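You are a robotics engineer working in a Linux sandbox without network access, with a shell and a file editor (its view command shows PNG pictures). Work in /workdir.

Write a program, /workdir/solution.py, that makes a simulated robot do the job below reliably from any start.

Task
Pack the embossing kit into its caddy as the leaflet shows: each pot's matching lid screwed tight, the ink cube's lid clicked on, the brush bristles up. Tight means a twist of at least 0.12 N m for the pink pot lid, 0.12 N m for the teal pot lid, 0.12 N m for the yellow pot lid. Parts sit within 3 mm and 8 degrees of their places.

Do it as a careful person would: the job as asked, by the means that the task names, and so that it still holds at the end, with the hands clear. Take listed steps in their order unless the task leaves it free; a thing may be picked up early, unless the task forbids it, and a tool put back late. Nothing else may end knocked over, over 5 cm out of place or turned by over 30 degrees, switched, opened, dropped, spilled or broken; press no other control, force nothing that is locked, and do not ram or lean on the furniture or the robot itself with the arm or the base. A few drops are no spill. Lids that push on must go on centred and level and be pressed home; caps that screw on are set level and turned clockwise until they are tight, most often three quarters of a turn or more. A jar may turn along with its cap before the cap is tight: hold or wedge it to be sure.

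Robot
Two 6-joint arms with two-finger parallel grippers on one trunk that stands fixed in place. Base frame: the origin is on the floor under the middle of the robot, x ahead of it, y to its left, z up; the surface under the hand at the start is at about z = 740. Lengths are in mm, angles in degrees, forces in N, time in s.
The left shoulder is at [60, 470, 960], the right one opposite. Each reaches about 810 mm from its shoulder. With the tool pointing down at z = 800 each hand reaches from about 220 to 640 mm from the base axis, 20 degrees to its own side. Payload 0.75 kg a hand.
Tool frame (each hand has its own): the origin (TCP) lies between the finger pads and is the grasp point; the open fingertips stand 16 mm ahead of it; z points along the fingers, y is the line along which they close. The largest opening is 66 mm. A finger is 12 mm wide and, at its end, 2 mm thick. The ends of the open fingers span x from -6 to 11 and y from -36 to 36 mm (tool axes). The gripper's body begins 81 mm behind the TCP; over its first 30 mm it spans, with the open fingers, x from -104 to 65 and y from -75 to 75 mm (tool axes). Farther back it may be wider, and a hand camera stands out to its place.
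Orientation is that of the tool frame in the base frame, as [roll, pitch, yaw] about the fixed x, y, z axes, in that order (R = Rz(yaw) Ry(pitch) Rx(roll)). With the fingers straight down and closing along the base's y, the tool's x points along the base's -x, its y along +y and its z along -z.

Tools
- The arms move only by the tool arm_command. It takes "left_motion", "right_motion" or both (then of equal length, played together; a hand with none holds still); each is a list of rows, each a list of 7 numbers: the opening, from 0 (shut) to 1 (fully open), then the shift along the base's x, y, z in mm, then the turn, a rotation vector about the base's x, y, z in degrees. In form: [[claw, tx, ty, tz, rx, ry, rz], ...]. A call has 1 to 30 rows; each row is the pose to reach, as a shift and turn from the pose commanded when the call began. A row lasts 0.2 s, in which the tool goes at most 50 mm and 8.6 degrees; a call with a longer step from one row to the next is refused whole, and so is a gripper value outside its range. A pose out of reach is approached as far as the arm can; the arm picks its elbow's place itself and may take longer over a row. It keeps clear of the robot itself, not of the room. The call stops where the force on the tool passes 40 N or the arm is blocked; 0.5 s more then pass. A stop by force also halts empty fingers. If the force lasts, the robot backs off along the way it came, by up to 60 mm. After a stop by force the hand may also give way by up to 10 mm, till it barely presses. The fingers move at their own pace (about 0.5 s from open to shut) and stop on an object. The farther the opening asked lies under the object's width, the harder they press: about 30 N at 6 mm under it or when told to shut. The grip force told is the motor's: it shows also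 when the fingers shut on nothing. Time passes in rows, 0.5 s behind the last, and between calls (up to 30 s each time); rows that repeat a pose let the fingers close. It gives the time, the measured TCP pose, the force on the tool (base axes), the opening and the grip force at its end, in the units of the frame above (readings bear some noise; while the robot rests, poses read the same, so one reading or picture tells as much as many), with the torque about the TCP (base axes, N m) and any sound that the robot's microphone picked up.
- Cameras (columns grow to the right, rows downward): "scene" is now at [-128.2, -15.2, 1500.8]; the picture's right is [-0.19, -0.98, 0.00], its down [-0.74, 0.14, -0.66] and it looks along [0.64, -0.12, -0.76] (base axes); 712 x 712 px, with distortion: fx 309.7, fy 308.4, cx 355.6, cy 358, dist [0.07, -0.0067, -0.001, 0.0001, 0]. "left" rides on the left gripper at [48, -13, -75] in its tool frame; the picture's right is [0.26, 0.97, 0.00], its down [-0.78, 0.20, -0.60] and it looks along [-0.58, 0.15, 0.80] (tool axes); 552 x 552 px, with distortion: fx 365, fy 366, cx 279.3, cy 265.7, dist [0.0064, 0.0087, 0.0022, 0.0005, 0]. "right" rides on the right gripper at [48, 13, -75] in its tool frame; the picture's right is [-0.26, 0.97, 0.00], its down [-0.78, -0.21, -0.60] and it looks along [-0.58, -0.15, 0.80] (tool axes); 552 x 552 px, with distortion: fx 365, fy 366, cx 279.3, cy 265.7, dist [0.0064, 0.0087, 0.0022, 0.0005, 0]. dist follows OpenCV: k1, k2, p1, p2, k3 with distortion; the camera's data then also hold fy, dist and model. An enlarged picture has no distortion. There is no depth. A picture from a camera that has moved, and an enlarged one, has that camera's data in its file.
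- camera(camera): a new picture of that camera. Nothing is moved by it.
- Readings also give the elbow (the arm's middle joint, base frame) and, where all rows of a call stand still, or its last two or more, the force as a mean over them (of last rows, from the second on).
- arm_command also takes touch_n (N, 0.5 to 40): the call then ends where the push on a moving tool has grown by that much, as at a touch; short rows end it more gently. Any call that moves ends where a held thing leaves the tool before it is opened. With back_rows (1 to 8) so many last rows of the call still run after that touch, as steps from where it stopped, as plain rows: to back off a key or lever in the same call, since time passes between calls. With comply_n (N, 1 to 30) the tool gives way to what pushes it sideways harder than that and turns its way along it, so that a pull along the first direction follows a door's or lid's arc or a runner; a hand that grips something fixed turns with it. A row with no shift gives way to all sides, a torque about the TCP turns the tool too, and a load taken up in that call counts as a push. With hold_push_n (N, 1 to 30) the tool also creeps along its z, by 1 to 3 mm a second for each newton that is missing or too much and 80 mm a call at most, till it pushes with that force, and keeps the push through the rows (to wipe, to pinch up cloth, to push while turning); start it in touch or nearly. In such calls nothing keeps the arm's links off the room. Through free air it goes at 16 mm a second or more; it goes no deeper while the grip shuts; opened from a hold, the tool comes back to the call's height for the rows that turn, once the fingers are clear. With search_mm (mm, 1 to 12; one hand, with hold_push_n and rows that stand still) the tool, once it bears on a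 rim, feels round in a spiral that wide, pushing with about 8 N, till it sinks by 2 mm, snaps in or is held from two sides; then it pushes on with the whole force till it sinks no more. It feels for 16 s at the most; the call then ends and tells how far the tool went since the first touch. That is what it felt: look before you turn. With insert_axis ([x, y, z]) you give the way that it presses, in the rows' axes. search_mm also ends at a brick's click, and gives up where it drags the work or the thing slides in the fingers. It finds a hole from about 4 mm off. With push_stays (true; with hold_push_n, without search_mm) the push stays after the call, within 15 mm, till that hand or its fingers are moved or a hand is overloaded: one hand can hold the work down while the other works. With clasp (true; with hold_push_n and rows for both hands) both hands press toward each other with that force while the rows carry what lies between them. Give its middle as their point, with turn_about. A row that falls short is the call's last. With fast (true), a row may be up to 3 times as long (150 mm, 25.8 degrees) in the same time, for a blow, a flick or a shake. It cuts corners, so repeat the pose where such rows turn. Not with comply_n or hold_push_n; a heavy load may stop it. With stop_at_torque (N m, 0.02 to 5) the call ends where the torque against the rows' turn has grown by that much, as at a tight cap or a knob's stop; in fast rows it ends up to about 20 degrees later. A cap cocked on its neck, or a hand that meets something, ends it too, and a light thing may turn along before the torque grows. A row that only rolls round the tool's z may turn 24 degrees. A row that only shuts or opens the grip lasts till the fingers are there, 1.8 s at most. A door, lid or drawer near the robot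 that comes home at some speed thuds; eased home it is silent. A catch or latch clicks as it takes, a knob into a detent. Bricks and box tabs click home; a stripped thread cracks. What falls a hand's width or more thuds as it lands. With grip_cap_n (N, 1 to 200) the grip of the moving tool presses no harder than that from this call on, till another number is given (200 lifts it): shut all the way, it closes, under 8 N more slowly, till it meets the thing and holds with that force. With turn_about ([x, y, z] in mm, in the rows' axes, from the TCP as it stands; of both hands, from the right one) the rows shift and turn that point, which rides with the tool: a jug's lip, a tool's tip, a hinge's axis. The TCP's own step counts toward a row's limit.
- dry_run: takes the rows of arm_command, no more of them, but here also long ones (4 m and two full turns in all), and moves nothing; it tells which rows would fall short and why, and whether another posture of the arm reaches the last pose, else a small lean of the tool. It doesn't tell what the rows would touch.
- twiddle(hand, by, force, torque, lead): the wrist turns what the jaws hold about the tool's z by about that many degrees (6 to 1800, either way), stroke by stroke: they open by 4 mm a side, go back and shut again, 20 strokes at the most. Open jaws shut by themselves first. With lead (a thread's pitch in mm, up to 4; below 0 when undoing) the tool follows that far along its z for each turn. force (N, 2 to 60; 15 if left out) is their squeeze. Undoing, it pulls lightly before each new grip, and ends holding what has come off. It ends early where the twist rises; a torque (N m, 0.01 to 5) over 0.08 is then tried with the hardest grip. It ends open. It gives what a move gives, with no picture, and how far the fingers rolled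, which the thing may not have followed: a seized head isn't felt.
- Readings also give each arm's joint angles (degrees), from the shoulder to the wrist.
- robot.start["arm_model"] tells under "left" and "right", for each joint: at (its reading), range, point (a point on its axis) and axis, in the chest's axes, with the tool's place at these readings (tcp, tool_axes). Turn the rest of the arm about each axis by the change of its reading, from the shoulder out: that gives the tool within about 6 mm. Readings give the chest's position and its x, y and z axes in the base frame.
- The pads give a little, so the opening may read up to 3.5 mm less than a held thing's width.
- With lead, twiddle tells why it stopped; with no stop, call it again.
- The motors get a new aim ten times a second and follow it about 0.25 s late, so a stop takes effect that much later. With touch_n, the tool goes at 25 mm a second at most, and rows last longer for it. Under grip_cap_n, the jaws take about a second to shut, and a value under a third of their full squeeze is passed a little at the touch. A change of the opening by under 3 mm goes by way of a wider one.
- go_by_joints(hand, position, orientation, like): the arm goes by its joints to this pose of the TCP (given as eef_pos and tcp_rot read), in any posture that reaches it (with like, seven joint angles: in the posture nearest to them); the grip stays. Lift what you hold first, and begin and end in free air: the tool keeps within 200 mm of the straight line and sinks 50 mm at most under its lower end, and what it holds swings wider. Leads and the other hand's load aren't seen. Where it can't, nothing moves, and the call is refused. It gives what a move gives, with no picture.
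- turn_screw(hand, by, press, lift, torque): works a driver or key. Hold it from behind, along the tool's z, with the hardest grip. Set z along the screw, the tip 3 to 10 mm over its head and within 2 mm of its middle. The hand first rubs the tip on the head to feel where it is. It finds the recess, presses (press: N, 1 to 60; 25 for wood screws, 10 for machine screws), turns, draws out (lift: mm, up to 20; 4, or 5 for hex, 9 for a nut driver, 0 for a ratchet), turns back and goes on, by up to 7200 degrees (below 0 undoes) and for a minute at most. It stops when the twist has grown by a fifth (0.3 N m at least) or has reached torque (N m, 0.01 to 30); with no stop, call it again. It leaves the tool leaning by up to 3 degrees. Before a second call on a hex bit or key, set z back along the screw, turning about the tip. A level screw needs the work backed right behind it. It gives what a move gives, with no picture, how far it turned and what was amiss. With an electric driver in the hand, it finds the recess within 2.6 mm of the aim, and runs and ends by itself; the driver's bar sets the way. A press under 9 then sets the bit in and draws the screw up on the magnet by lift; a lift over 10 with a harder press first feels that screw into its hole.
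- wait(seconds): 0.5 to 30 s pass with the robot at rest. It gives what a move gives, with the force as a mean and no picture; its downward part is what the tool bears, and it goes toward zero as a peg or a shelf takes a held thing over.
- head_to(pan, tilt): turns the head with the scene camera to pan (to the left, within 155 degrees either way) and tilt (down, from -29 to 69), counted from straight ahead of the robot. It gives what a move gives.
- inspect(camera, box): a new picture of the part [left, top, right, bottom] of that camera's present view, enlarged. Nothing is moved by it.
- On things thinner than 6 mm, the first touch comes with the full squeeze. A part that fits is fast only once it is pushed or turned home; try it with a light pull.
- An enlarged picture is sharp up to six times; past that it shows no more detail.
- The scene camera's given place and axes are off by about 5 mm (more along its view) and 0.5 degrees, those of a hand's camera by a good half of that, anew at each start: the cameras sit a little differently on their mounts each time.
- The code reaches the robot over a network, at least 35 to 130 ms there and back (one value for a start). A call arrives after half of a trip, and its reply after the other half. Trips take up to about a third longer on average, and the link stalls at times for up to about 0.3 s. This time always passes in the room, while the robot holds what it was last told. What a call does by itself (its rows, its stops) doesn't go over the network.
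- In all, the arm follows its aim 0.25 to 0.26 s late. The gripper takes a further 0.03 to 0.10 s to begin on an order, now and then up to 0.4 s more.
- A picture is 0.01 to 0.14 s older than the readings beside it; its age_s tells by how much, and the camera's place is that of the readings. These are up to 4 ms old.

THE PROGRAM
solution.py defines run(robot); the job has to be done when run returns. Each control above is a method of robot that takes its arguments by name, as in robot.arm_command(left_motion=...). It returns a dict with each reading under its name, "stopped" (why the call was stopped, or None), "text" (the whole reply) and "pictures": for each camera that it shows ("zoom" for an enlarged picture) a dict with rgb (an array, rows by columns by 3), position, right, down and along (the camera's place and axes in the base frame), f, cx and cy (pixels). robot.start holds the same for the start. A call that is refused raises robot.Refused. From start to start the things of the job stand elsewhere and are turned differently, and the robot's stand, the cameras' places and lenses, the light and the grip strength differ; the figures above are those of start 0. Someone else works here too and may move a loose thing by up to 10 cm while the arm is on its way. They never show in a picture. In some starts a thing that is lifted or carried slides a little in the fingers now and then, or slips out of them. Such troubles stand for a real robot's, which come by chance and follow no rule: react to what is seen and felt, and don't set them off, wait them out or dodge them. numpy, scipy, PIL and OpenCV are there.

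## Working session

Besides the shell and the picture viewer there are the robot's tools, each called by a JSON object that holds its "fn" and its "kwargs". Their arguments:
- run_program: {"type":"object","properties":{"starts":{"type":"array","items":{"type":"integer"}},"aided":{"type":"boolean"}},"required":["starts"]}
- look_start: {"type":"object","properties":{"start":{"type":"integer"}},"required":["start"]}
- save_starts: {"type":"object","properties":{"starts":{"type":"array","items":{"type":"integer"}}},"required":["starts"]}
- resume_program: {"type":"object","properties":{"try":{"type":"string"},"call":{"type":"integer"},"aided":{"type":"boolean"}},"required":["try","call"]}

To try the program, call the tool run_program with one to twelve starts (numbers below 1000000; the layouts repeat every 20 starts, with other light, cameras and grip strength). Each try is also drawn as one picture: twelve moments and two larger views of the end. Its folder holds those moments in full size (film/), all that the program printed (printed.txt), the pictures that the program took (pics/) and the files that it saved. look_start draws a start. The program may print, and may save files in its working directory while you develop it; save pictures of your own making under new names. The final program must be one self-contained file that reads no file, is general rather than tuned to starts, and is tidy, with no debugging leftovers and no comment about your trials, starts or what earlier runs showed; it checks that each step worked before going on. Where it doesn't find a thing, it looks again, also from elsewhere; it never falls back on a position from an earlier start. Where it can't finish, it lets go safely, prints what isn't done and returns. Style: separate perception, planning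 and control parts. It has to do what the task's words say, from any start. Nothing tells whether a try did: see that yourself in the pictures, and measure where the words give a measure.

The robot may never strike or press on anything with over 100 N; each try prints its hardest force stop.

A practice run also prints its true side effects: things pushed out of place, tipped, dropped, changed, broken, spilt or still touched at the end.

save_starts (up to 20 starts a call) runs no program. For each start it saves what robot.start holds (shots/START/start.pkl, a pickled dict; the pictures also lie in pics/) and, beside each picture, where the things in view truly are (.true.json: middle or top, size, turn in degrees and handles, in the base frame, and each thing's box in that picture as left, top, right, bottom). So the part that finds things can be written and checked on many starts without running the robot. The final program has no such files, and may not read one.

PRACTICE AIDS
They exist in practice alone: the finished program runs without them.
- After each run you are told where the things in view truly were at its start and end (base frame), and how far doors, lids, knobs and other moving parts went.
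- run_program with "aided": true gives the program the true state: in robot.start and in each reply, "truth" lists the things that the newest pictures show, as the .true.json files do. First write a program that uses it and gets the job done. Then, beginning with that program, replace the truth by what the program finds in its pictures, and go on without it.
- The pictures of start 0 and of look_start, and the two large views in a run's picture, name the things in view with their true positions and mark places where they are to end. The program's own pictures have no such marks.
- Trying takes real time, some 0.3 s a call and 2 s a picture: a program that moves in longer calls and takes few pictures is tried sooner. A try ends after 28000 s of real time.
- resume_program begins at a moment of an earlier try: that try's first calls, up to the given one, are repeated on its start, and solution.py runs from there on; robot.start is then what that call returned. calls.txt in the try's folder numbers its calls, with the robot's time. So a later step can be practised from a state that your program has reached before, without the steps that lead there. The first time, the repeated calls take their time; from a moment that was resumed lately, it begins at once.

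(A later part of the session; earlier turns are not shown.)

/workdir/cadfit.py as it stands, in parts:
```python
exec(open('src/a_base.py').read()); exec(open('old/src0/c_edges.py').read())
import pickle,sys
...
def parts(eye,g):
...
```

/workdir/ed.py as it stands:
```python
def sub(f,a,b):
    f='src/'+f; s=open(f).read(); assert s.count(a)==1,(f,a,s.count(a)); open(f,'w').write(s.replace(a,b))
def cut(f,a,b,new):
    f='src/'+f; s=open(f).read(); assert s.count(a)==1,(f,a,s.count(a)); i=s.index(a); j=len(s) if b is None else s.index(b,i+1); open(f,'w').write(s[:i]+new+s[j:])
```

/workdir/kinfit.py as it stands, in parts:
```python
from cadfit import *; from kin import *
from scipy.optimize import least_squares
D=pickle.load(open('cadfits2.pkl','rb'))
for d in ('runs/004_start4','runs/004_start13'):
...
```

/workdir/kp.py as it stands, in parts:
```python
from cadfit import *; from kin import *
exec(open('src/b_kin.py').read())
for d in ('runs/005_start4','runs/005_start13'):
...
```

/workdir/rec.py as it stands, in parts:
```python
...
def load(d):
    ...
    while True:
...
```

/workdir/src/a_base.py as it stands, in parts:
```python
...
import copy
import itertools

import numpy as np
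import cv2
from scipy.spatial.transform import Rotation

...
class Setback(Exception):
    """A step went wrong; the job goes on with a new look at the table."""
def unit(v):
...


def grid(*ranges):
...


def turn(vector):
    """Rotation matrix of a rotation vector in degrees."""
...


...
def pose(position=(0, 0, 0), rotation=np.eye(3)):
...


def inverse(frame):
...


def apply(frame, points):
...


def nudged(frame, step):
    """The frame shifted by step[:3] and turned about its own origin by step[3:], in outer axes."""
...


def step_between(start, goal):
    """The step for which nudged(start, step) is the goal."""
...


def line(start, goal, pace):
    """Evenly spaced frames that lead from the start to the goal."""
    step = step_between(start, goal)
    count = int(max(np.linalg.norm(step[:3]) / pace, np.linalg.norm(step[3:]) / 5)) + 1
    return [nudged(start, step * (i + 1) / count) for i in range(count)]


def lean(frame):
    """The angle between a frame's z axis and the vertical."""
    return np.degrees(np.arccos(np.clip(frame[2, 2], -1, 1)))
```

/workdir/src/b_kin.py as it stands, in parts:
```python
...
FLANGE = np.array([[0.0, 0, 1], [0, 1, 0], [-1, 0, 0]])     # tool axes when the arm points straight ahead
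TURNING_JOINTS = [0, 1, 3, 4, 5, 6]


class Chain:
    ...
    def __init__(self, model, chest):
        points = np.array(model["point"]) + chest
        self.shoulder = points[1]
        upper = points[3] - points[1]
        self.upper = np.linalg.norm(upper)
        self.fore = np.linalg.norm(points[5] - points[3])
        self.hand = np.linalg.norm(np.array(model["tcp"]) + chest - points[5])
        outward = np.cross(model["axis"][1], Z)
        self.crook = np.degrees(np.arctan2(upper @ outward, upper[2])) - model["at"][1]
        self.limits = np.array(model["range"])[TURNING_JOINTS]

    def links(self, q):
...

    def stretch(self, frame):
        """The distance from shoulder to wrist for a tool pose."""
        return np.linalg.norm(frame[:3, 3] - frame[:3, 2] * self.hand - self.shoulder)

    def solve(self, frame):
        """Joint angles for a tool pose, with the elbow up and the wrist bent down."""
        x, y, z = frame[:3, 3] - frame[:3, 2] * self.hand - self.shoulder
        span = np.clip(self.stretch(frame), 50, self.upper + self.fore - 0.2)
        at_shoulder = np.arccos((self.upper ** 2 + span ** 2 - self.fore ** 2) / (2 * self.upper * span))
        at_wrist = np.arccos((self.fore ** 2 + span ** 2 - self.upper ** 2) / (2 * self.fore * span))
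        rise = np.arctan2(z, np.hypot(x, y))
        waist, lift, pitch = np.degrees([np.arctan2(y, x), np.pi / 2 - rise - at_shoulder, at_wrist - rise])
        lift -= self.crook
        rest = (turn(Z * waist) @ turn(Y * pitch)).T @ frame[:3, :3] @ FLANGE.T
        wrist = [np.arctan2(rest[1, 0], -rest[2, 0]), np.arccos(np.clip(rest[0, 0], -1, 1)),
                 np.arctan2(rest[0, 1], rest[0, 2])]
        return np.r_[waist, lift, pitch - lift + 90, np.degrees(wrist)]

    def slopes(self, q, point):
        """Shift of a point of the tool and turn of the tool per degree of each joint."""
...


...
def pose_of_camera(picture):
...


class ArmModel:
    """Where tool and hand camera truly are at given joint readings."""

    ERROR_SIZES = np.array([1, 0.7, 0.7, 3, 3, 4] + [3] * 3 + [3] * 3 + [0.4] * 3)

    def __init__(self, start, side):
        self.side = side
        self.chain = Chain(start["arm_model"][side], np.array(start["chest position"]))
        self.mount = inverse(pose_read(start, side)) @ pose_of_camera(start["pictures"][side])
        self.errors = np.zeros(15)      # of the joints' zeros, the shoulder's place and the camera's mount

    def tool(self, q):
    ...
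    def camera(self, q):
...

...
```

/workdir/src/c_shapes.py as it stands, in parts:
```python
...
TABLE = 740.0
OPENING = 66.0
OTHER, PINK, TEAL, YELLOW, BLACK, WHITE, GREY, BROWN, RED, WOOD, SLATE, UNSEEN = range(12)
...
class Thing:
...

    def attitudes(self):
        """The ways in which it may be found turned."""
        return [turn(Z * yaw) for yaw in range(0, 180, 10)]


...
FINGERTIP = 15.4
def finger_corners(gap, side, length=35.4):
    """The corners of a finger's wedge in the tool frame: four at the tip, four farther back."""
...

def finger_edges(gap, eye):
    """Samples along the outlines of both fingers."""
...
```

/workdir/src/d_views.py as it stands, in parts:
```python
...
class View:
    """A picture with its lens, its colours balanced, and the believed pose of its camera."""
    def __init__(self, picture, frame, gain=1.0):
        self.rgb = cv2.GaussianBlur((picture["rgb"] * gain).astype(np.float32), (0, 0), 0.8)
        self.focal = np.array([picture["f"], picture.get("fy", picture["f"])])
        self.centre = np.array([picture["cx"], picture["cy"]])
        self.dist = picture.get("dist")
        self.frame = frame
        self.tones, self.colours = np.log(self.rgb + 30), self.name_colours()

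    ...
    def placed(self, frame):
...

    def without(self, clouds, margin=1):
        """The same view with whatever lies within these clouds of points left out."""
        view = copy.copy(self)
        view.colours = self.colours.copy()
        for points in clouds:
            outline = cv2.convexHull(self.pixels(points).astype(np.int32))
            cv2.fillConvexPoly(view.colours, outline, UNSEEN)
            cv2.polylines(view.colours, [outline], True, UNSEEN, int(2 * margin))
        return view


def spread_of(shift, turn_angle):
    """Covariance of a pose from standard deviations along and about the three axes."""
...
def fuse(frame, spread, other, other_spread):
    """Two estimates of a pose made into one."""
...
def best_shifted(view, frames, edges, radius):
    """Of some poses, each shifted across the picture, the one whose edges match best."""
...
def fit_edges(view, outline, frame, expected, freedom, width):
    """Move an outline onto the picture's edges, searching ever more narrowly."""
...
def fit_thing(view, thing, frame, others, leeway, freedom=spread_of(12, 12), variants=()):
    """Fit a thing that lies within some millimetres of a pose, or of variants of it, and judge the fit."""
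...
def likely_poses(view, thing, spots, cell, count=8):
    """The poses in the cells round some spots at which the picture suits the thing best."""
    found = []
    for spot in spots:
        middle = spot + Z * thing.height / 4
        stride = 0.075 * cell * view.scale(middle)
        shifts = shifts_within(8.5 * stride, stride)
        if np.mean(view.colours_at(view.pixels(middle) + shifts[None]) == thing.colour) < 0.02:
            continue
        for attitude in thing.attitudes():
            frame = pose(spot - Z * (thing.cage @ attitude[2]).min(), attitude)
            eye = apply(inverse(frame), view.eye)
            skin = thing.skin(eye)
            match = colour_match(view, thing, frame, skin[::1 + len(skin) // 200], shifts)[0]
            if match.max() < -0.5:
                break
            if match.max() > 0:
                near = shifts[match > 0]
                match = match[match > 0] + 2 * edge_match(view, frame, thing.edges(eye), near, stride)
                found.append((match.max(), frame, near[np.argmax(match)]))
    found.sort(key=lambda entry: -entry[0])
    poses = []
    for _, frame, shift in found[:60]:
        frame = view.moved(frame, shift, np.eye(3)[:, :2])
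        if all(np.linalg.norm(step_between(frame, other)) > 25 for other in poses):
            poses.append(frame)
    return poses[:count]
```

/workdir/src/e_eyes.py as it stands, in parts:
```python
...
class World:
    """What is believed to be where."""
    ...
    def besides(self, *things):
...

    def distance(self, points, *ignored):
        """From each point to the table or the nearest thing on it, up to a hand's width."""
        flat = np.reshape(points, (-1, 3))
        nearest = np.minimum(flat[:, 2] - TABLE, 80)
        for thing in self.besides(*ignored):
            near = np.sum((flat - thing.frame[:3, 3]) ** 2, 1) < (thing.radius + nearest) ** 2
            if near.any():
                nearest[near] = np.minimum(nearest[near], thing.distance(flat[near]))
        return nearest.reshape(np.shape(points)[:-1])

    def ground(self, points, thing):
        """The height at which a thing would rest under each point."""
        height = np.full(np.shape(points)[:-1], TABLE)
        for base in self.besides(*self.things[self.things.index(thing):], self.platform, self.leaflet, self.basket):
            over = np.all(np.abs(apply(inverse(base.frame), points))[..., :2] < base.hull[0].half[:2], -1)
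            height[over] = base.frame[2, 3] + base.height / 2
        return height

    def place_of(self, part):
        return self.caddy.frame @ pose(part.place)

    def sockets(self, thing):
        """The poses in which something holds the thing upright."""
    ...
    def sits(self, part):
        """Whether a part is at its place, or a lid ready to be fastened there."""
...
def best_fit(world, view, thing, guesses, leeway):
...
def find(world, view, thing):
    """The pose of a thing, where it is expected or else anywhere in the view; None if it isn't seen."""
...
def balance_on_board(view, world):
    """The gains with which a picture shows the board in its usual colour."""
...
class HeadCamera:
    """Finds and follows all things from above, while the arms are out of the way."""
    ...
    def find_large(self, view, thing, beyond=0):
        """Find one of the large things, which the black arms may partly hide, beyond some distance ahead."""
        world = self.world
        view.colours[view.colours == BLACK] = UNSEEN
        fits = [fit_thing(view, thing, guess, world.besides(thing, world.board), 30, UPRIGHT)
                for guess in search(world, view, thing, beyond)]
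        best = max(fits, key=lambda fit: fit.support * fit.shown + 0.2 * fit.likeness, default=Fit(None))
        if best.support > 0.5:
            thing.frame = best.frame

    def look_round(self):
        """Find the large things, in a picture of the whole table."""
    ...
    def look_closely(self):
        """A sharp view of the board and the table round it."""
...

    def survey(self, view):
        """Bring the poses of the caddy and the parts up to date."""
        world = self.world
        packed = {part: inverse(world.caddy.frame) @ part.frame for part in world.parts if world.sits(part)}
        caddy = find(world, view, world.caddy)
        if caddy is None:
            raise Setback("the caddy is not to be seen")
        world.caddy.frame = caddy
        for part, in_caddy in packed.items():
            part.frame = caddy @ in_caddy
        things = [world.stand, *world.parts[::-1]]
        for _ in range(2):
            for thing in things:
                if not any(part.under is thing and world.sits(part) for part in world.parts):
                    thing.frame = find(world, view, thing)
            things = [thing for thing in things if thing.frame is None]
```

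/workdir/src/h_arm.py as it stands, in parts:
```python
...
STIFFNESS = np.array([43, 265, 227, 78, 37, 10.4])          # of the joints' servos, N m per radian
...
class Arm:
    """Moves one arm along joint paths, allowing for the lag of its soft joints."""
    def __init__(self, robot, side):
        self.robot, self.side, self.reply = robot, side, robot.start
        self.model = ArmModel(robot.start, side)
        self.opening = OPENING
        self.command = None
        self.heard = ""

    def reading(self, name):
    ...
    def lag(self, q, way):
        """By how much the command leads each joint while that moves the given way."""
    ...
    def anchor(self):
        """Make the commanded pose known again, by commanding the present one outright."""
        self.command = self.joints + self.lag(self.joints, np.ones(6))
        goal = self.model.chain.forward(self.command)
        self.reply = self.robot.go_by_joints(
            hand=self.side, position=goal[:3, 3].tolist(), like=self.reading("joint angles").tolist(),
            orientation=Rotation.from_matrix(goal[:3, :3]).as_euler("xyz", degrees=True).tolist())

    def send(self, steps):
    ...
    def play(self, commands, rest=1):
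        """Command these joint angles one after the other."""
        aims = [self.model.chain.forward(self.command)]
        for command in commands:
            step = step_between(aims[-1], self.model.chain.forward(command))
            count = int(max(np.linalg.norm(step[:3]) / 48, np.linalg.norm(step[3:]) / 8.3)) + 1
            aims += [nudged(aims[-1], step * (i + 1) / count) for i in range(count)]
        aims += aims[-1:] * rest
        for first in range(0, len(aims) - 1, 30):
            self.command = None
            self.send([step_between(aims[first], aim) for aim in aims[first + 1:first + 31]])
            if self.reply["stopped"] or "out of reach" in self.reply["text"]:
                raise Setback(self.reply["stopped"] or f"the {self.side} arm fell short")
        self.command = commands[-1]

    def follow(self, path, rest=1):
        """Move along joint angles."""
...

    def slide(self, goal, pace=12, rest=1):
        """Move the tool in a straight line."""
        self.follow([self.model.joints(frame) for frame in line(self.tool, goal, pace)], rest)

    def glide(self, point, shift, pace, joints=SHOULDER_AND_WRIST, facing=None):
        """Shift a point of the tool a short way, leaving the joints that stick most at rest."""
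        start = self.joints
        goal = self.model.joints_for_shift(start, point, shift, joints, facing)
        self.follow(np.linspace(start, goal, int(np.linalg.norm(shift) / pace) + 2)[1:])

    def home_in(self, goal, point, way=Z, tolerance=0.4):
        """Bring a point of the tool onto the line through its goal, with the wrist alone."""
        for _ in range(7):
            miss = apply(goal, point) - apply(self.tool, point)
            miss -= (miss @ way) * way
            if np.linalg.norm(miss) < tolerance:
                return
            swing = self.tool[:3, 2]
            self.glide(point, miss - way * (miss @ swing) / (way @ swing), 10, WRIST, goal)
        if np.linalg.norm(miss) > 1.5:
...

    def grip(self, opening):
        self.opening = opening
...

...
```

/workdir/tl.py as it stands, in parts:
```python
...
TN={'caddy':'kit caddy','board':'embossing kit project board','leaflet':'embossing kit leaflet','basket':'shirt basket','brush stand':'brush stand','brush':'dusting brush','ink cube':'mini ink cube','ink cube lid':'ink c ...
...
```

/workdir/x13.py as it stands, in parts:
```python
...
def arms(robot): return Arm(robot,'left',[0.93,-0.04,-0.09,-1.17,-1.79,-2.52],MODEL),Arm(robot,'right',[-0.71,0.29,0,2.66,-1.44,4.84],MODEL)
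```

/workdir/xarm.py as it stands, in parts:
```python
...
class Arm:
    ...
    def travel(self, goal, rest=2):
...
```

```bash
cd /workdir && cat > src/f_hand.py <<'E'


class HandCamera:
    """Measures the things near a hand, and by the caddy and the fingers where that hand truly is."""

    def __init__(self, robot, world, model):
        self.robot, self.world, self.model = robot, world, model
        self.gains, self.sightings = [], []
        self.view = self.joints = self.gap = None

    @property
    def tool(self):
        return self.model.tool(self.joints)

    def look(self, gap):
        side = self.model.side
        picture = self.robot.camera(camera=side)["pictures"][side]
        self.joints, self.gap = self.model.chain.solve(pose_of_camera(picture) @ inverse(self.model.mount)), gap
        self.view = View(picture, self.model.camera(self.joints), np.median(self.gains, 0) if self.gains else 1)

    def clear_view(self, *clouds):
        """The last view without the fingers and without other clouds of points in the tool frame."""
        fingers = [finger_corners(self.gap, side, 70) for side in (1, -1)]
        return self.view.without([apply(self.tool, points) for points in (*fingers, *clouds)], 3)

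    def measure(self, thing, load=None):
        """Bring the pose of a thing in the last view up to date."""
        world, view = self.world, self.clear_view(*([load.cage] if load else []))
        if thing is world.caddy:
            fit = fit_thing(view, thing, thing.frame, world.besides(thing, world.board), 6,
                            spread_of([5, 5, 1], [0.3, 0.3, 2]))
        else:
            fit = best_fit(world, view, thing, [thing.frame], 10)
        if fit.support < 0.5 or fit.likeness < 0:
            raise Setback(f"the {thing.name} is not where it was")
        world.move(thing, fit.frame)

    def grasp_on(self, load):
        """The tool's pose in the frame of the part that it holds, as the last view shows it."""
        view, expected = self.clear_view().placed(inverse(self.tool) @ self.view.frame), inverse(load.grasp)
        fits = [fit_thing(view, load.part, about(PADS, Y * pivot) @ expected, [], 7, BETWEEN_FINGERS)
                for pivot in (0, -12, 12, -25, 25)]
        fit = max(fits, key=lambda fit: fit.support + 0.03 * (fit is fits[0]))
        if fit.support < 0.45:
            raise Setback(f"the {load.part.name} is not to be made out in the hand")
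        return inverse(fuse(fit.frame, fit.spread, squared_up(fit.frame, load.part), BETWEEN_FINGERS))

    def calibrate(self):
        """Improve the arm's model by the fingers and the caddy in the last view; tells whether both were seen."""
        view, caddy = self.view, self.world.caddy
        edges = finger_edges(self.gap, apply(inverse(self.tool), view.eye))
        fingers = fit_edges(view, lambda _: edges, best_shifted(view, [self.tool], edges, 36), self.tool,
                            spread_of(5, 0.05), 6)
        if fingers.support < 0.5:
            return False
        self.learn(fingers.frame, fingers.spread + spread_of(0.2, 20), self.model.tool)
        rolls = [nudged(caddy.frame, np.r_[0, 0, 0, roll * view.frame[:3, 2]]) for roll in (-10, -5, 5, 10)]
        seen = fit_thing(self.clear_view(), caddy, caddy.frame, self.world.besides(caddy, self.world.board), 50,
                         spread_of(40, 10), rolls)
        if seen.support < 0.7:
            return False
        self.learn(seen.frame, seen.spread, lambda _: caddy.frame)
        self.gains.append(view.gain * balance_on_board(self.clear_view(), self.world))
        return True

    def learn(self, seen, spread, truth):
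        """Fit the model's errors to all sightings, with one more of a frame whose true pose is known."""
        model = self.model
        weights = np.linalg.inv(np.linalg.cholesky(spread))
        self.sightings.append((self.joints, inverse(self.view.frame) @ seen, weights, truth))

        def misfit(errors):
            model.errors = errors * model.ERROR_SIZES
            return np.r_[errors, self.misses().ravel()]

        misfit(least_squares(misfit, model.errors / model.ERROR_SIZES, loss="soft_l1", f_scale=3, max_nfev=40).x)
        self.view = self.view.placed(model.camera(self.joints))

    def misses(self):
        """How far each sighting is from what the model makes of it, in standard deviations."""
        return np.array([weights @ step_between(self.model.camera(q) @ seen, truth(q))
                         for q, seen, weights, truth in self.sightings])


PADS = np.array([3.4, 0, 10])
BETWEEN_FINGERS = spread_of([6, 0.5, 6], [1, 12, 1])


def squared_up(frame, part):
    """The pose in the tool frame that a part takes when the fingers close on it."""
    across = max([*frame[:3, :2].T, *-frame[:3, :2].T], key=lambda axis: axis[1])
    if part.round:
        across = unit(Y - frame[1, 2] * frame[:3, 2])
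    return nudged(frame, np.r_[-frame[1, 3] * Y, np.degrees(np.cross(across, Y))])
E
cat > src/g_plan.py <<'E'


# ---------------------------------------------------------------- planning

# Joint ranges that keep clear of the stops, the stretched elbow and the straight wrist.
LOWEST, HIGHEST = np.array([-170, -60, 27, -100, 19, -168]), np.array([170, 68, 150, 100, 120, 168])
DOWNWARD = np.diag([-1.0, 1, -1])
MOST_TILT = 62
SLACK = 13          # how much wider than a part the fingers open
BERTH = 10          # the room that is kept on the way


class Hold(NamedTuple):
    """A way to hold a part: with which arm, and the tool's pose in the part's frame."""
    part: Part
    reach: "Reach"
    grasp: np.ndarray
    cost: float = 0.0

    @property
    def cage(self):
        return apply(inverse(self.grasp), self.part.cage)


def grasp_at(part, pitch):
    """The tool's pose in a part's frame when it holds the part at a slant."""
    slant = np.radians(pitch)
    tip = np.array([PADS[0] + 3 * np.clip(2 * np.sin(slant), -1, 1), 0, FINGERTIP])
    pinch = tip - part.bite * np.array([np.sin(slant), 0, max(abs(np.cos(slant)), 0.75)])
    return pose(part.grip, turn(-Y * pitch) @ DOWNWARD) @ pose(-pinch)


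def way_up(tool):
    """The steepest direction in which the open fingers slide off what is between them."""
    return unit(Z - tool[2, 1] * tool[:3, 1])


def raised(tool, height):
    return nudged(tool, way_up(tool) * height)


class Reach:
    """What one arm can get at, and by which way."""

    def __init__(self, world, model):
        self.world, self.model = world, model
        self.parked = model.joints(pose(model.chain.shoulder + [200, 0, 60], DOWNWARD))

    def balls(self, gap, load=None):
        """Centres and radii of balls that cover the hand, in the tool frame."""
        balls = [(*corner, 0.8 + length / 15) for length in (0, 10, 22, 35, 50, 70) for side in (1, -1)
                 for corner in finger_corners(gap, side, length)[4:]]
        balls += [(x, y, -101, 30) for x in (-15, 15) for y in (-55, 0, 55)]
        balls += [(52, self.model.mount[1, 3], -82, 24), (-82, 0, -105, 38), (-50, 0, -125, 33),
                  (0, 0, -140, 53), (0, 0, -200, 53)]
        return np.array(balls + ([(*point, 2) for point in load.cage[::6]] if load else []))

    def room(self, tools, balls, *ignored):
        """The free distance round each ball at each pose of the tool."""
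        return self.world.distance([apply(tool, balls[:, :3]) for tool in tools], *ignored) - balls[:, 3]

    def strain(self, tool):
        """How awkward a pose of the tool is for the arm; infinite if it can't be taken."""
        tilt = 180 - lean(tool)
        if tilt > MOST_TILT:
            return np.inf
        q = self.model.joints(tool)
        margins = np.minimum(q - LOWEST, HIGHEST - q)
        if margins.min() < 0:
            return np.inf
        return (tilt / 45) ** 2 + 1.5 * np.exp(-margins / [5, 2, 6, 8, 7, 8]).sum() + np.sum((q[[3, 5]] / 250) ** 2)

    def postures(self, tools, part, give):
        """The cost of each pose at a part, and that pose raised by up to so much until the hand is clear."""
        balls, rises = self.balls(part.width + SLACK), np.arange(0, give + 0.1, 0.75)
        for tool in tools:
            cost = self.strain(tool)
            if cost < np.inf:
                room = self.room([raised(tool, rise) for rise in (*rises, give + 4, 25)], balls, part)
                clear = room[:-2].min(1) > 0
                rise = rises[np.argmax(clear)]
                cost += rise / 6 + np.exp(-room[-2:].min() / 2.5) if clear.any() else np.inf
                tool = raised(tool, rise)
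            yield cost, tool

    def posture(self, hold, frame, give, near=None):
        """The cost and the tool's pose of the best way to hold a part in a pose, preferably near another."""
        options = self.postures([frame @ like @ hold.grasp for like in hold.part.likes], hold.part, give)
        if near is not None:
            options = [(cost + np.linalg.norm(step_between(near, tool)[3:]) / 15, tool) for cost, tool in options]
        return min(options, key=lambda option: option[0])

    def joints(self, tool):
        return np.clip(self.model.joints(tool), LOWEST - 3, HIGHEST + 1)

    def path(self, start, goal, gap, load=None, berth=BERTH):
        """Joint angles that lead up, across and down again, no higher than is needed."""
        ends, balls = [self.model.tool(start), self.model.tool(goal)], self.balls(gap, load)
        for level in min(end[2, 3] for end in ends) + np.arange(0, 330, 12):
            up, down = ([q, *(self.joints(raised(end, rise)) for rise in np.arange(level - end[2, 3], 0.1, -12)[::-1])]
                        for q, end in zip((start, goal), ends))
            across = np.linspace(up[-1], down[-1], int(np.abs((down[-1] - up[-1]) / [1, 1, 2, 3, 3, 6]).max()) + 2)
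            if self.room(map(self.model.tool, across), balls).min() > berth:
                return np.array([*up, *across, *down[::-1]])
        raise Setback(f"the {self.model.side} hand has no free way")

    def viewpoint(self, tool, point, gap, load=None):
        """Joint angles at which the hand, turned as in a pose, sees a point past its fingers and its load."""
        ahead, distance = (20, 110) if load else (2, 55)
        for more in range(0, 150, 10):
            q = self.joints(pose(point, tool[:3, :3]) @ pose([-ahead, 0, -distance - more]))
            if self.room([self.model.tool(q)], self.balls(gap, load)).min() > BERTH + 4:
                return q
        raise Setback(f"the {self.model.side} hand has no place to look from")

    def lookouts(self, point, distance):
        """Joint angles from which the camera sees a point, each as unlike those before it as can be."""
        aiming = pose(-Z * distance, turn(-X * 14)) @ inverse(self.model.mount)
        tools = [pose(point, turn(Z * bearing) @ turn(Y * slant) @ DOWNWARD @ turn(Z * roll)) @ aiming
                 for bearing, slant, roll in grid(range(0, 360, 30), (5, 25, 45), range(0, 360, 30))]
        tools = sorted((tool for tool in tools if self.strain(tool) < 2), key=self.strain)
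        rooms = self.room(tools, self.balls(OPENING)).min(1) if tools else []
        options = np.array([self.joints(tool) for tool, room in zip(tools, rooms) if room > 45])
        unlike = np.full(len(options), np.inf)
        for _ in options:
            q = options[np.argmax(unlike)]
            unlike = np.minimum(unlike, np.linalg.norm((options - q) * [2, 2, 1, 1, 1, 0.6], axis=1))
            yield q

    def strokes(self, lid):
        """Per slant of the hand: the merit, first pose and angle of its longest clockwise turn of a lid."""
        for pitch in (0, -10, 10, -20, 20, 30, 40, 50):
            tools = [lid.frame @ pose(rotation=turn(-Z * yaw)) @ grasp_at(lid, pitch) for yaw in range(0, 360, 5)]
            free = np.array([cost < np.inf for cost, _ in self.postures(tools, lid, 0)])
            joints = np.array([self.model.joints(tool) for tool in tools])
            steps = np.roll(joints, -1, 0) - joints
            # The shoulder must not rise in a stroke: its friction would upset the pressure on the lid.
            smooth = free & np.roll(free, -1) & (np.abs(steps).max(1) < 15) & (steps[:, 1] > -0.15)
            runs = [np.argmin(np.roll(smooth, -first)) for first in range(len(tools))]
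            angle = 5 * max(runs) - 10
            spare = max(angle - 240, 0) // 10
            if angle >= 15:
                yield min(angle, 100) - 1.2 * abs(pitch), tools[(np.argmax(runs) + 1 + spare) % 72], min(angle, 240)


TAKING, LEAVING = 3, 6      # how far above its best height a part may be gripped, and let go


def all_holds(part, reaches):
    return [Hold(part, reach, grasp_at(part, pitch), min(((pitch - part.pitch) / (25 if part.pitch else 90)) ** 2, 3))
            for reach in reaches for pitch in range(-180, 180, 10)]


def usable(holds, frame, give):
    """Those holds that also work with the part in this pose, the cheapest first."""
    holds = [hold._replace(cost=hold.cost + hold.reach.posture(hold, frame, give)[0]) for hold in holds]
    return sorted((hold for hold in holds if hold.cost < np.inf), key=lambda hold: hold.cost)


def free_spots(world, part, reaches, count):
    """Bare spots of the board that lie well for some arms."""
    spots = apply(world.board.frame, grid(range(-110, 111, 20), range(-320, 321, 20), [world.board.height / 2]))
    room = world.distance(spots + Z * 10, world.board, part, table=False)
    span = np.array([np.linalg.norm((spots - reach.model.chain.shoulder)[:, :2], axis=1) for reach in reaches])
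    merit = np.where(room > part.radius + 12, room - np.abs(span - 480).max(0) / 3, -np.inf)
    for _ in range(count):
        best = spots[np.argmax(merit)]
        if merit.max() > -np.inf:
            yield best
        merit[np.linalg.norm(spots - best, axis=1) < 50] = -np.inf


def route(world, reaches, holds, direct=True):
    """The best of some holds, and where to set the part down on its way; None if it goes straight to its place."""
    part, place = holds[0].part, world.place_of(holds[0].part)
    moves = [(hold.cost, hold, None) for hold in usable(holds, place, LEAVING)[:1] if direct]
    if moves and moves[0][0] < 4:
        return moves[0][1:]
    onward = usable(all_holds(part, reaches), place, LEAVING)
    spots = [*free_spots(world, part, [holds[0].reach, onward[0].reach], 5)] if onward else []
    upright = [part.resting(spot, turn(Z * yaw)) for spot in spots for yaw in range(0, 1 if part.round else 90, 30)]
    lying = [part.resting(spot, turn(Z * yaw) @ turn(Y * 90)) for spot in spots[:3] for yaw in range(0, 360, 30)]
    if part is world.brush:
        upright = world.sockets(part)[1:]
    for rests in (upright, lying):
        for rest in rests:
            for arrival in usable(holds, rest, LEAVING)[:1]:
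                moves += [(arrival.cost + hold.cost + 2, arrival, rest) for hold in usable(onward, rest, TAKING)[:1]]
        if moves:
            return min(moves, key=lambda move: move[0])[1:]
        onward += [hold for rest in upright[:2] for hold in usable(all_holds(part, reaches), rest, LEAVING)]
    raise Setback(f"the {part.name} can't be brought to its place")
E
python3 - <<'E'
from ed import *
f='a_base.py'
sub(f,"import itertools\n","import itertools\nfrom collections import Counter\nfrom typing import NamedTuple\n")
sub(f,"from scipy.spatial","from scipy.optimize import least_squares\nfrom scipy.spatial")
cut(f,"def line(","def lean",'''def about(point, vector):
    """The motion that turns about a point."""
    return pose(point, turn(vector)) @ pose(-point)


''')
f='b_kin.py'
cut(f,"    def stretch","    def solve","")
sub(f,"np.clip(self.stretch(frame), 50,","np.clip(np.linalg.norm([x, y, z]), 50,")
sub(f,"TURNING_JOINTS = [0, 1, 3, 4, 5, 6]\n","")
sub(f,'''        self.limits = np.array(model["range"])[TURNING_JOINTS]\n''',"")
sub(f,"[1, 0.7, 0.7, 3, 3, 4] + [3] * 3 +","[1.2, 0.7, 0.7, 3, 3, 4] + [12, 12, 3] +")
sub('c_shapes.py','''    def attitudes(self):
        """The ways''','''    def resting(self, spot, attitude):
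        return pose(spot - Z * (self.cage @ attitude[2]).min(), attitude)

    def attitudes(self):
        """The ways''')
f='d_views.py'
sub(f,"pose(spot - Z * (thing.cage @ attitude[2]).min(), attitude)","thing.resting(spot, attitude)")
sub(f,"        self.frame = frame\n        self.tones","        self.frame, self.gain = frame, gain\n        self.tones")
f='e_eyes.py'
sub(f,"def distance(self, points, *ignored):","def distance(self, points, *ignored, table=True):")
sub(f,"np.minimum(flat[:, 2] - TABLE, 80)","np.minimum(flat[:, 2] - TABLE * table, 110)")
cut(f,"        for base in self.besides(*self.things","            over =",'''        bases = [self.board, self.caddy] if thing in self.parts else [self.board] * (thing in (self.caddy, self.stand))
        for base in bases:
''')
sub(f,"    def place_of(",'''    def move(self, thing, frame):
        """Give a thing a new pose; the caddy takes along what sits in it."""
        if thing is self.caddy:
            for part in [*filter(self.sits, self.parts)]:
                part.frame = frame @ inverse(thing.frame) @ part.frame
        thing.frame = frame

    def place_of(''')
cut(f,"    def survey(",None,'''    def find_caddy(self, view):
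        frame = find(self.world, view.without_black(), self.world.caddy)
        if frame is None:
            raise Setback("the caddy is not to be seen")
        self.world.move(self.world.caddy, frame)

    def survey(self):
        """Bring the poses of the caddy and the parts up to date."""
        world, view = self.world, self.look_closely()
        self.find_caddy(view)
        things = [world.stand, *world.parts[::-1]]
        for _ in range(2):
            for thing in things:
                if not any(part.under is thing and world.sits(part) for part in world.parts):
                    thing.frame = find(world, view, thing)
            things = [thing for thing in things if thing.frame is None]
''')
sub(f,'''        world = self.world
        view.colours[view.colours == BLACK] = UNSEEN
''','''        world, view = self.world, view.without_black()
''')
sub('d_views.py','''    def without(self''','''    def without_black(self):
        view = copy.copy(self)
        view.colours = np.where(self.colours == BLACK, UNSEEN, self.colours).astype(np.uint8)
        return view

    def without(self''')
f='h_arm.py'
sub(f,'''            self.command = None
            self.send(''','''            self.send(''')
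sub(f,'''                raise Setback(self.reply["stopped"]''','''                self.command, self.anchored = self.joints, False
                raise Setback(self.reply["stopped"]''')
sub(f,"        self.command = None\n","        self.command, self.anchored = self.joints, False\n")
sub(f,"        self.command = self.joints + self.lag(self.joints, np.ones(6))\n","        self.command, self.anchored = self.joints + self.lag(self.joints, np.ones(6)), True\n")
cut(f,"    def slide(","    def glide",'''    def travel(self, path):
        """Move along joint angles at an even pace, easing in and out, and come to rest."""
        tools = [self.model.tool(q) for q in path]
        steps = np.array([step_between(a, b) for a, b in zip(tools, tools[1:])])
        rows = np.maximum(np.linalg.norm(steps[:, :3], axis=1) / 22, np.linalg.norm(steps[:, 3:], axis=1) / 5)
        rows = np.r_[0, np.cumsum(rows + 1e-6)]
        marks = rows[-1] * np.sin(np.linspace(0, np.pi / 2, int(rows[-1]) + 5)[1:]) ** 2
        self.follow(np.array([np.interp(marks, rows, angles) for angles in path.T]).T, rest=2)

''')
sub(f,"def home_in(self, goal, point, way=Z, tolerance=0.4):","def home_in(self, goal, point, tolerance):")
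sub(f,"        for _ in range(7):\n","        way = way_up(goal)\n        for _ in range(7):\n")
cut(f,"    def grip(",None,'''    def lower(self, goal, point, height=0.0):
        """Let a point of the tool down to some height above its goal; tells how far above that it ends."""
        way, aim = way_up(goal), apply(raised(goal, height), point)
        for _ in range(2):
            miss = aim - apply(self.tool, point)
            if -miss @ way > 0.5:
                self.glide(point, miss, 4, facing=goal)
            left = (apply(self.tool, point) - aim) @ way
            if left > 3:
                break
        return left

    def grip(self, opening):
        self.opening = opening
        self.play([self.command], rest=4)

    def press(self, point, force, path=()):
        """Press down with a point of the tool by leading the soft joints, perhaps along joint angles."""
        path, commands = [self.joints, *path], []
        for q in path:
            torque = -force * np.degrees(self.model.chain.slopes(q, point)[2]) / 1000
            commands.append(q + self.lag(q, path[-1] - path[0] + 1.5) + np.degrees(torque / STIFFNESS))
        self.play([(self.command + commands[0]) / 2, *commands], rest=2)
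''')
E
cat > src/i_job.py <<'E'


# ---------------------------------------------------------------- control: what a hand does

THREAD_PITCH = 3.0


class Hand:
    """Takes, sets down and fastens parts, guided by its own camera."""

    def __init__(self, robot, world, side):
        self.world, self.arm = world, Arm(robot, side)
        self.camera, self.reach = HandCamera(robot, world, self.arm.model), Reach(world, self.arm.model)
        self.load = self.origin = None
        self.calibrated = False

    def go(self, joints):
        arm, berth = self.arm, BERTH if self.calibrated else 35
        if not arm.anchored:
            arm.anchor()
        arm.travel(self.reach.path(arm.joints, joints, max(arm.gap, arm.opening), self.load, berth))

    def park(self):
        self.arm.opening = OPENING
        if np.abs(self.arm.joints - self.reach.parked).max() > 8:
            self.go(self.reach.parked)

    def look(self):
        """Take a picture, and see in it how the load lies in the fingers by now."""
        self.camera.look(self.arm.gap)
        if self.load:
            self.check_grip(self.load.part)
            self.load = self.load._replace(grasp=self.camera.grasp_on(self.load), cost=0.0)

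    def grips(self, part):
        return -5 < self.arm.gap - part.width < 2.5

    def check_grip(self, part):
        if not self.grips(part):
            raise Setback(f"the {part.name} is not between the fingers")

    def calibrate(self):
        """Look at the caddy in several postures, to learn how the readings differ from the truth."""
        self.camera.sightings, seen = [], 0
        for joints in itertools.islice(self.reach.lookouts(self.world.caddy.frame[:3, 3], 280), 12):
            self.go(joints)
            self.look()
            seen += self.camera.calibrate()
            if seen == 6:
                break
        if seen < 4 or np.abs(self.camera.misses()).max() > 12:
            raise Setback(f"the {self.arm.side} hand's views of the caddy don't agree")
        self.calibrated = True

    def inspect(self, thing, tool, point):
        """Measure a thing from nearby, with the hand turned as it will be there."""
        self.go(self.reach.viewpoint(tool, point, self.arm.gap, self.load))
        self.look()
        self.camera.measure(thing, self.load)

    def posture(self, hold, frame, give, near=None):
        cost, tool = self.reach.posture(hold, frame, give, near)
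        if cost == np.inf:
            raise Setback(f"the hand has no room at the {hold.part.name}")
        return tool

    def close_on(self, part, goal):
        """Bring the fingers down on both sides of a part and grip it."""
        arm, point = self.arm, apply(inverse(goal) @ part.frame, part.grip)
        arm.opening = part.width + SLACK
        self.go(self.reach.joints(raised(goal, 14)))
        arm.home_in(goal, point, 0.8)
        if arm.lower(goal, point) > 4:
            raise Setback(f"the fingers don't get down beside the {part.name}")
        arm.grip(0)
        self.check_grip(part)

    def let_go(self, part):
        self.load = None
        self.arm.grip(part.width + SLACK)
        self.arm.glide(PADS, way_up(self.arm.tool) * 20, 6)

    def pick(self, hold):
        part, arm = hold.part, self.arm
        goal = self.posture(hold, part.frame, TAKING)
        self.inspect(part, goal, apply(part.frame, part.grip))
        if self.world.sits(part):
            return
        self.close_on(part, self.posture(hold, part.frame, TAKING, goal))
        self.load = hold._replace(grasp=inverse(squared_up(inverse(arm.tool) @ part.frame, part)))
        part.frame, part.loose = None, part.under is not None
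        arm.glide(PADS, Z * 24, 5)
        self.origin = arm.joints
        self.look()

    def hover(self, rest, goal, height):
        """Hold the load above a pose, however it has slid in the fingers; tells the tool's pose down there."""
        for _ in range(4):
            grasp = self.load.grasp
            goal = self.posture(self.load, rest, LEAVING, goal)
            self.go(self.reach.joints(raised(goal, height)))
            self.look()
            if np.linalg.norm(step_between(grasp, self.load.grasp)) < 3:
                return goal @ inverse(grasp) @ self.load.grasp
        raise Setback(f"the {self.load.part.name} keeps sliding in the fingers")

    def put(self, rest=None):
        """Set the load down in a pose, or else in its place, which is measured first."""
        world, arm, part = self.world, self.arm, self.load.part
        goal = self.posture(self.load, world.place_of(part) if rest is None else rest, LEAVING)
        if rest is None:
            self.inspect(part.under or world.caddy, goal, apply(world.place_of(part), part.foot + Z * part.entry))
            rest = part.under.frame @ pose(part.place - part.under.place) if part.under else world.place_of(part)
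        goal = self.hover(rest, goal, part.entry + 10)
        foot = apply(inverse(self.load.grasp), part.foot)
        arm.lower(goal, foot, part.entry + 4)
        arm.home_in(goal, foot, 0.35)
        arm.heard = ""
        if arm.lower(goal, foot, part.entry - 6) < 3:
            arm.lower(goal, foot)
        if part.loose or (arm.tool - goal)[2, 3] > 1.5:
            arm.press(foot, 4)
            arm.press(foot, 0)
        if (arm.tool - goal)[2, 3] > part.entry - 3:
            raise Setback(f"the {part.name} does not go in")
        part.frame = rest
        self.let_go(part)

    def click_on(self, lid, hold):
        """Press the ink cube's lid home."""
        goal = self.posture(hold, lid.frame, 0)
        self.inspect(lid, goal, lid.frame[:3, 3])
        self.close_on(lid, self.posture(hold, lid.frame, 0, goal))
        self.arm.press(PADS, 12)
        self.arm.press(PADS, 0)
        self.let_go(lid)
        if not any(sound in self.arm.heard for sound in ("snap", "click")):
            raise Setback(f"the {lid.name} has not clicked")
        lid.loose = False

    def twist(self, lid, angle, force):
        """Turn a gripped lid clockwise while pressing on it; tells the torque that is read at the end."""
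        arm, start, axis = self.arm, self.arm.tool, lid.frame[:3, 3]
        tools = [nudged(about(axis, -Z * share) @ start, -Z * THREAD_PITCH * share / 360)
                 for share in np.linspace(0, angle, int(angle / 7) + 2)[1:]]
        arm.press(apply(inverse(start), axis), force, map(self.reach.joints, tools))
        self.check_grip(lid)
        return (arm.reading("moment") + np.cross(arm.tool[:3, 3] - axis, arm.reading("ft_force")) / 1000)[2]

    def screw_on(self, lid, first, stroke):
        """Screw a lid tight, stroke by stroke. The pressure on it keeps the pot from turning along."""
        turned, grasp = 0, nudged(first, -lid.frame[:3, 3])
        while turned < 640:
            self.inspect(lid, first, lid.frame[:3, 3])
            if not self.world.sits(lid):
                raise Setback(f"the {lid.name} is askew")
            self.close_on(lid, nudged(grasp, lid.frame[:3, 3]))
            count = int(np.ceil(stroke / 60))
            for _ in range(count):
                force = 6 if turned < 330 else min(13, 0.55 * self.arm.reading("gripper_force"))
                self.twist(lid, stroke / count, force)
                turned += stroke / count
            self.arm.press(PADS, 0)
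            self.let_go(lid)
        lid.loose = False

    def recover(self):
        """Get clear of whatever the hand is at, keeping a load that is still well held."""
        arm = self.arm
        if self.load and not self.grips(self.load.part):
            self.load = None
        if not self.load and arm.opening == 0:
            arm.press(PADS, 0)
            arm.grip(min(arm.gap + SLACK, OPENING))
        if self.reach.room([arm.tool], self.reach.balls(arm.gap, self.load)).min() < BERTH:
            arm.glide(PADS, way_up(arm.tool) * 25, 6)


# ---------------------------------------------------------------- control: the job

class Job:
    """Packs part after part, in the leaflet's order, with a new look at the table before each step."""

    MOST_STEPS = 12     # for one part

    def __init__(self, robot):
        self.robot, self.world = robot, World()
        self.head = HeadCamera(robot, self.world)
        self.hands = [Hand(robot, self.world, side) for side in ("left", "right")]
        self.hand_of = {hand.reach: hand for hand in self.hands}
        self.steps = Counter()

    def undone(self):
        return [part for part in self.world.parts if part.loose or not self.world.sits(part)]

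    def next_part(self):
        undone = self.undone()
        return next((part for part in undone if self.steps[part] < self.MOST_STEPS and part.under not in undone), None)

    def take_stock(self):
        for hand in self.hands:
            hand.park()
        if self.world.board.frame is None:
            self.head.look_round()
        self.head.survey()

    def hunt(self, part):
        """Look for a part with the hands' cameras, from all round the board."""
        for x, y in grid((0, 170, -170), (0, 250, -250, 450, -450)):
            point = self.world.board.frame[:3, 3] + [x, y, 0]
            hand, other = self.hands[::1 if point[1] > 0 else -1]
            for joints in itertools.islice(hand.reach.lookouts(point, 350), 1):
                other.park()
                hand.go(joints)
                hand.look()
                part.frame = find(self.world, hand.camera.clear_view(), part)
                if part.frame is not None:
                    return hand.park()
        self.steps[part] += self.MOST_STEPS // 2
        raise Setback(f"the {part.name} is nowhere to be seen")

    def carry(self, part):
        """Bring a part to its place, or to a spot from where the next move can."""
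        holds = usable(all_holds(part, self.hand_of), part.frame, TAKING)
        if not holds:
            raise Setback(f"no hand can get at the {part.name}")
        hold, rest = route(self.world, self.hand_of, holds)
        hand = self.hand_of[hold.reach]
        hand.pick(hold)
        if hand.load:
            hand.put(rest)

    def carry_on(self, hand):
        """Try again to set down a load; after two tries it is put aside, to be gripped afresh."""
        self.steps[hand] += 1
        if self.steps[hand] > 4:
            return hand.put_back()
        hand.go(hand.origin)
        self.head.find_caddy(self.head.look_closely())
        hand.look()
        hand.put(route(self.world, self.hand_of, [hand.load], self.steps[hand] <= 2)[1])

    def fasten(self, lid):
        if lid.round:
            strokes = [(*stroke, hand) for hand in self.hands for stroke in hand.reach.strokes(lid)]
            for _, first, angle, hand in sorted(strokes, key=lambda stroke: -stroke[0]):
                return hand.screw_on(lid, first, angle)
        else:
            for hold in usable(all_holds(lid, self.hand_of), lid.frame, 0):
                return self.hand_of[hold.reach].click_on(lid, hold)
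        raise Setback(f"no hand can fasten the {lid.name}")

    def step(self):
        """Do the next thing there is to do; tells whether there was one."""
        for hand in self.hands:
            hand.recover()
            if hand.load:
                self.carry_on(hand)
                return True
            self.steps[hand] = 0
        self.take_stock()
        for hand in self.hands:
            if not hand.calibrated:
                hand.calibrate()
                return True
        part = self.next_part()
        if part:
            self.steps[part] += 1
            if part.frame is None:
                self.hunt(part)
            if not self.world.sits(part):
                self.carry(part)
            elif part.loose:
                self.fasten(part)
        return part is not None

    def run(self):
        for _ in range(100):
            try:
                if not self.step():
                    break
            except (Setback, self.robot.Refused) as setback:
                print(f"Setback: {setback}")
        undone = ", ".join(part.name for part in self.undone())
        print(f"Not done: {undone}." if undone else "The kit is packed.")


def run(robot):
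    Job(robot).run()
E
cat > t3.py <<'E'
# offline planning test on the true layouts
from tl import *
import json
def world_of(s):
    T={}
    for c in('left','right','scene'):
        for t in json.load(open(f'shots/{s}/pics/000_{c}.true.json'))['things']: T[t['name']]=t
    class Rb: start=pickle.load(open(f'shots/{s}/start.pkl','rb'))
    w=World(); H=HeadCamera(Rb,w); H.picture=lambda *a: Rb.start['pictures']['scene']; H.level=lambda v:0; H.look_round()
    t=T[TN['board']]; w.board.frame=pose([*t['centre'][:2],744.5],turn(Z*(t['yaw']+90)))
    for th in [w.caddy,w.stand]+w.parts:
        t=T.get(TN[th.name])
        if t:
            th.frame=pose(t['centre'],turn(Z*t['yaw']))
            if t['tilt']>80: th.frame=pose(t['centre'],turn(-X*90))
            elif t['tilt']>3:
                l=apply(inverse(w.board.frame),t['centre']); k=np.argmax(abs(l[:2])-[150,360]); out=w.board.frame[:3,k]*np.sign(l[k]); th.frame=nudged(th.frame,np.r_[0,0,0,np.cross(Z,out)*t['tilt']])
    return w,[Reach(w,ArmModel(Rb.start,h)) for h in('left','right')]
def pitch(h): return round(np.degrees(np.arctan2(h.grasp[0,2],-h.grasp[2,2])))
if __name__=='__main__':
  for s in map(int,sys.argv[1:]):
    w,RS=world_of(s); t0=time.time(); o=[str([len([*r.lookouts(w.caddy.frame[:3,3],280)]) for r in RS])]
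    for p in w.parts:
        o.append('|'+''.join(x[0] for x in p.name.split()))
        try:
            while p.frame is not None:
                hs=usable(all_holds(p,RS),p.frame,TAKING)
                if not hs: raise Setback('nohold')
                h,rest=route(w,RS,hs); o.append('%s%d(%.1f)'%(h.reach.model.side[0].upper(),pitch(h),h.cost)); r=h.reach
                a=r.posture(h,p.frame,TAKING)[1]; q=r.viewpoint(a,apply(p.frame,p.grip),66); r.path(r.parked,q,66); r.path(q,r.joints(raised(a,14)),66)
                p.frame=None; b=r.posture(h,w.place_of(p) if rest is None else rest,LEAVING)[1]
                q=r.viewpoint(b,apply(b@inverse(h.grasp),p.foot+Z*p.entry),p.width,h); r.path(r.joints(raised(a,24)),q,p.width,h); r.path(q,r.joints(raised(b,p.entry+10)),p.width,h)
                p.frame=rest
        except Setback as e: o.append('FAIL '+str(e))
        p.frame=w.place_of(p)
        if p in w.lids:
            S=[(m,r.model.side[0],round(180-lean(f)),int(a)) for r in RS for m,f,a in r.strokes(p)]; o.append('s%s%d/%d'%max(S)[1:] if S else 'NOSTROKE')
    print(s,*o,'%.0fs'%(time.time()-t0),flush=True)
E
export OMP_NUM_THREADS=1; python3 t3.py {0..9} >/tmp/o1 & python3 t3.py {10..19} >/tmp/o2; wait; cat /tmp/o1 /tmp/o2
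```

```text
0 [30, 184] |pp R20(0.7) |tp R0(0.1) |yp L-40(2.9) |pl R0(0.3) sr0/240 |tl R0(0.1) sr0/240 |yl L20(1.0) sr0/240 |ic R0(0.7) |icl R-10(0.6) |b R20(0.8) 5s
1 [143, 72] |pp L0(0.1) |tp L0(0.1) |yp L-40(2.7) |pl R20(0.8) sl0/240 |tl R30(1.7) sl0/240 |yl R0(0.1) L30(1.5) sl10/80 |ic L0(0.9) |icl R-10(0.8) |b R30(1.3) 6s
2 [22, 201] |pp R0(0.0) |tp R10(0.5) |yp L30(2.0) |pl R0(0.1) sr0/240 |tl R0(0.1) sr0/240 |yl R0(0.5) sr0/240 |ic L0(0.0) R0(0.7) |icl R-10(0.7) |b R20(0.8) 6s
3 [136, 78] |pp L20(0.7) |tp L20(0.5) |yp L0(0.0) |pl R20(0.8) sr0/240 |tl R20(1.0) sl0/240 |yl R30(1.8) sl0/240 |ic R30(2.2) |icl R30(1.6) |b R40(2.8) 4s
4 [161, 150] |pp L0(0.1) |tp L0(0.0) |yp L10(0.3) |pl L20(1.6) sr0/215 |tl R20(0.7) sl0/240 |yl R20(0.9) sl10/65 |ic R-20(3.5) |icl R0(0.4) |b R20(0.8) 5s
5 [67, 192] |pp L10(0.3) |tp R20(0.6) |yp R30(1.3) |pl R0(0.1) sr0/240 |tl R0(0.6) sr0/240 |yl R-10(0.6) sr0/240 |ic L20(2.2) |icl R0(0.4) |b R20(0.9) 5s
6 [30, 120] |pp L0(0.0) R20(0.6) |tp R0(0.1) |yp L20(0.9) |pl R0(0.1) sr0/240 |tl R0(0.4) sr0/240 |yl R10(0.4) sr10/65 |ic L0(0.0) R20(1.4) |icl R20(1.0) |b R30(1.2) 6s
7 [108, 134] |pp L40(2.3) |tp L20(0.8) |yp L0(0.1) |pl R0(0.3) sr0/240 |tl R0(0.1) sr0/240 |yl R0(0.3) sr0/240 |ic L20(3.4) |icl R20(1.2) |b R20(0.7) 5s
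8 [48, 116] |pp L20(0.9) |tp L40(2.6) |yp L0(0.0) R10(0.2) |pl R30(1.6) sl30/45 |tl R20(0.9) sr20/50 |yl R0(0.5) sr0/240 |ic L-30(2.2) |icl R10(0.6) |b R20(0.8) 6s
9 [107, 139] |pp L-40(2.7) |tp L20(0.8) |yp L40(2.3) |pl R-30(1.6) sl0/240 |tl R10(0.5) sr10/75 |yl R0(0.1) sr0/240 |ic L0(0.9) |icl R-10(0.6) |b R20(0.9) 4s
10 [131, 49] |pp L10(0.4) |tp L20(0.5) |yp L20(0.8) |pl R20(0.5) L10(0.4) sl0/95 |tl L10(0.6) sl20/65 |yl R20(1.0) sr20/50 |ic L0(0.8) |icl L20(0.8) |b R20(0.8) 6s
11 [94, 61] |pp L10(0.3) |tp L20(1.1) |yp L40(2.6) |pl L20(0.8) sl20/70 |tl L20(1.2) sl30/40 |yl R20(1.0) sr20/40 |ic L10(1.2) |icl R20(1.0) L10(0.4) |b R20(0.7) 4s
12 [45, 140] |pp L20(1.3) |tp L40(2.7) |yp R0(0.1) |pl R20(1.1) sr30/45 |tl R10(0.7) sr10/75 |yl R0(0.1) sr0/240 |ic L20(2.6) |icl R0(0.4) |b R20(0.8) 4s
13 [138, 170] |pp L10(0.5) |tp L0(0.1) |yp L0(0.0) |pl R20(0.9) sr0/240 |tl R20(0.4) sr0/240 |yl R10(0.9) sl0/240 |ic L-20(1.8) |icl R0(0.2) |b R20(0.8) 5s
14 [42, 158] |pp R0(0.1) |tp L30(2.2) |yp L-20(0.8) |pl R0(0.1) sr0/240 |tl R0(0.1) sr0/240 |yl R0(0.1) sr0/240 |ic L0(0.1) R0(0.9) |icl R0(0.4) |b R20(0.7) 6s
15 [53, 183] |pp R10(0.3) |tp R10(0.2) |yp R30(1.3) |pl R10(0.5) sr10/80 |tl R-10(0.5) sr0/240 |yl R0(0.1) sr0/240 |ic L20(2.1) |icl R0(0.2) |b R20(0.9) 5s
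16 [15, 230] |pp L10(0.3) R0(0.0) |tp R-10(0.2) |yp R10(0.3) |pl R30(1.6) sr0/240 |tl R-10(0.4) sr0/240 |yl R0(0.3) sr0/240 |ic R0(0.8) |icl R0(0.1) |b R10(0.9) 7s
17 [47, 80] |pp L40(3.2) |tp R20(0.6) |yp L20(0.5) |pl R0(0.3) sr0/240 |tl R20(0.9) sr20/60 |yl R30(1.5) sl10/60 |ic L0(0.0) R30(2.1) |icl R-30(1.6) |b R40(2.4) 5s
18 [118, 184] |pp L0(0.0) |tp L10(0.2) |yp L20(0.6) |pl R0(0.3) sr0/240 |tl L40(2.8) sr0/240 |yl R10(0.5) sr10/80 |ic L-20(1.7) |icl R0(0.2) |b R20(0.8) 5s
19 [36, 113] |pp L30(1.3) |tp L20(0.7) R20(0.7) |yp L20(0.5) R10(0.2) |pl R30(1.7) sr30/25 |tl R20(0.8) sr30/55 |yl R10(0.5) sr10/80 |ic R10(1.4) |icl R-10(0.8) |b R20(0.8) 6s
```

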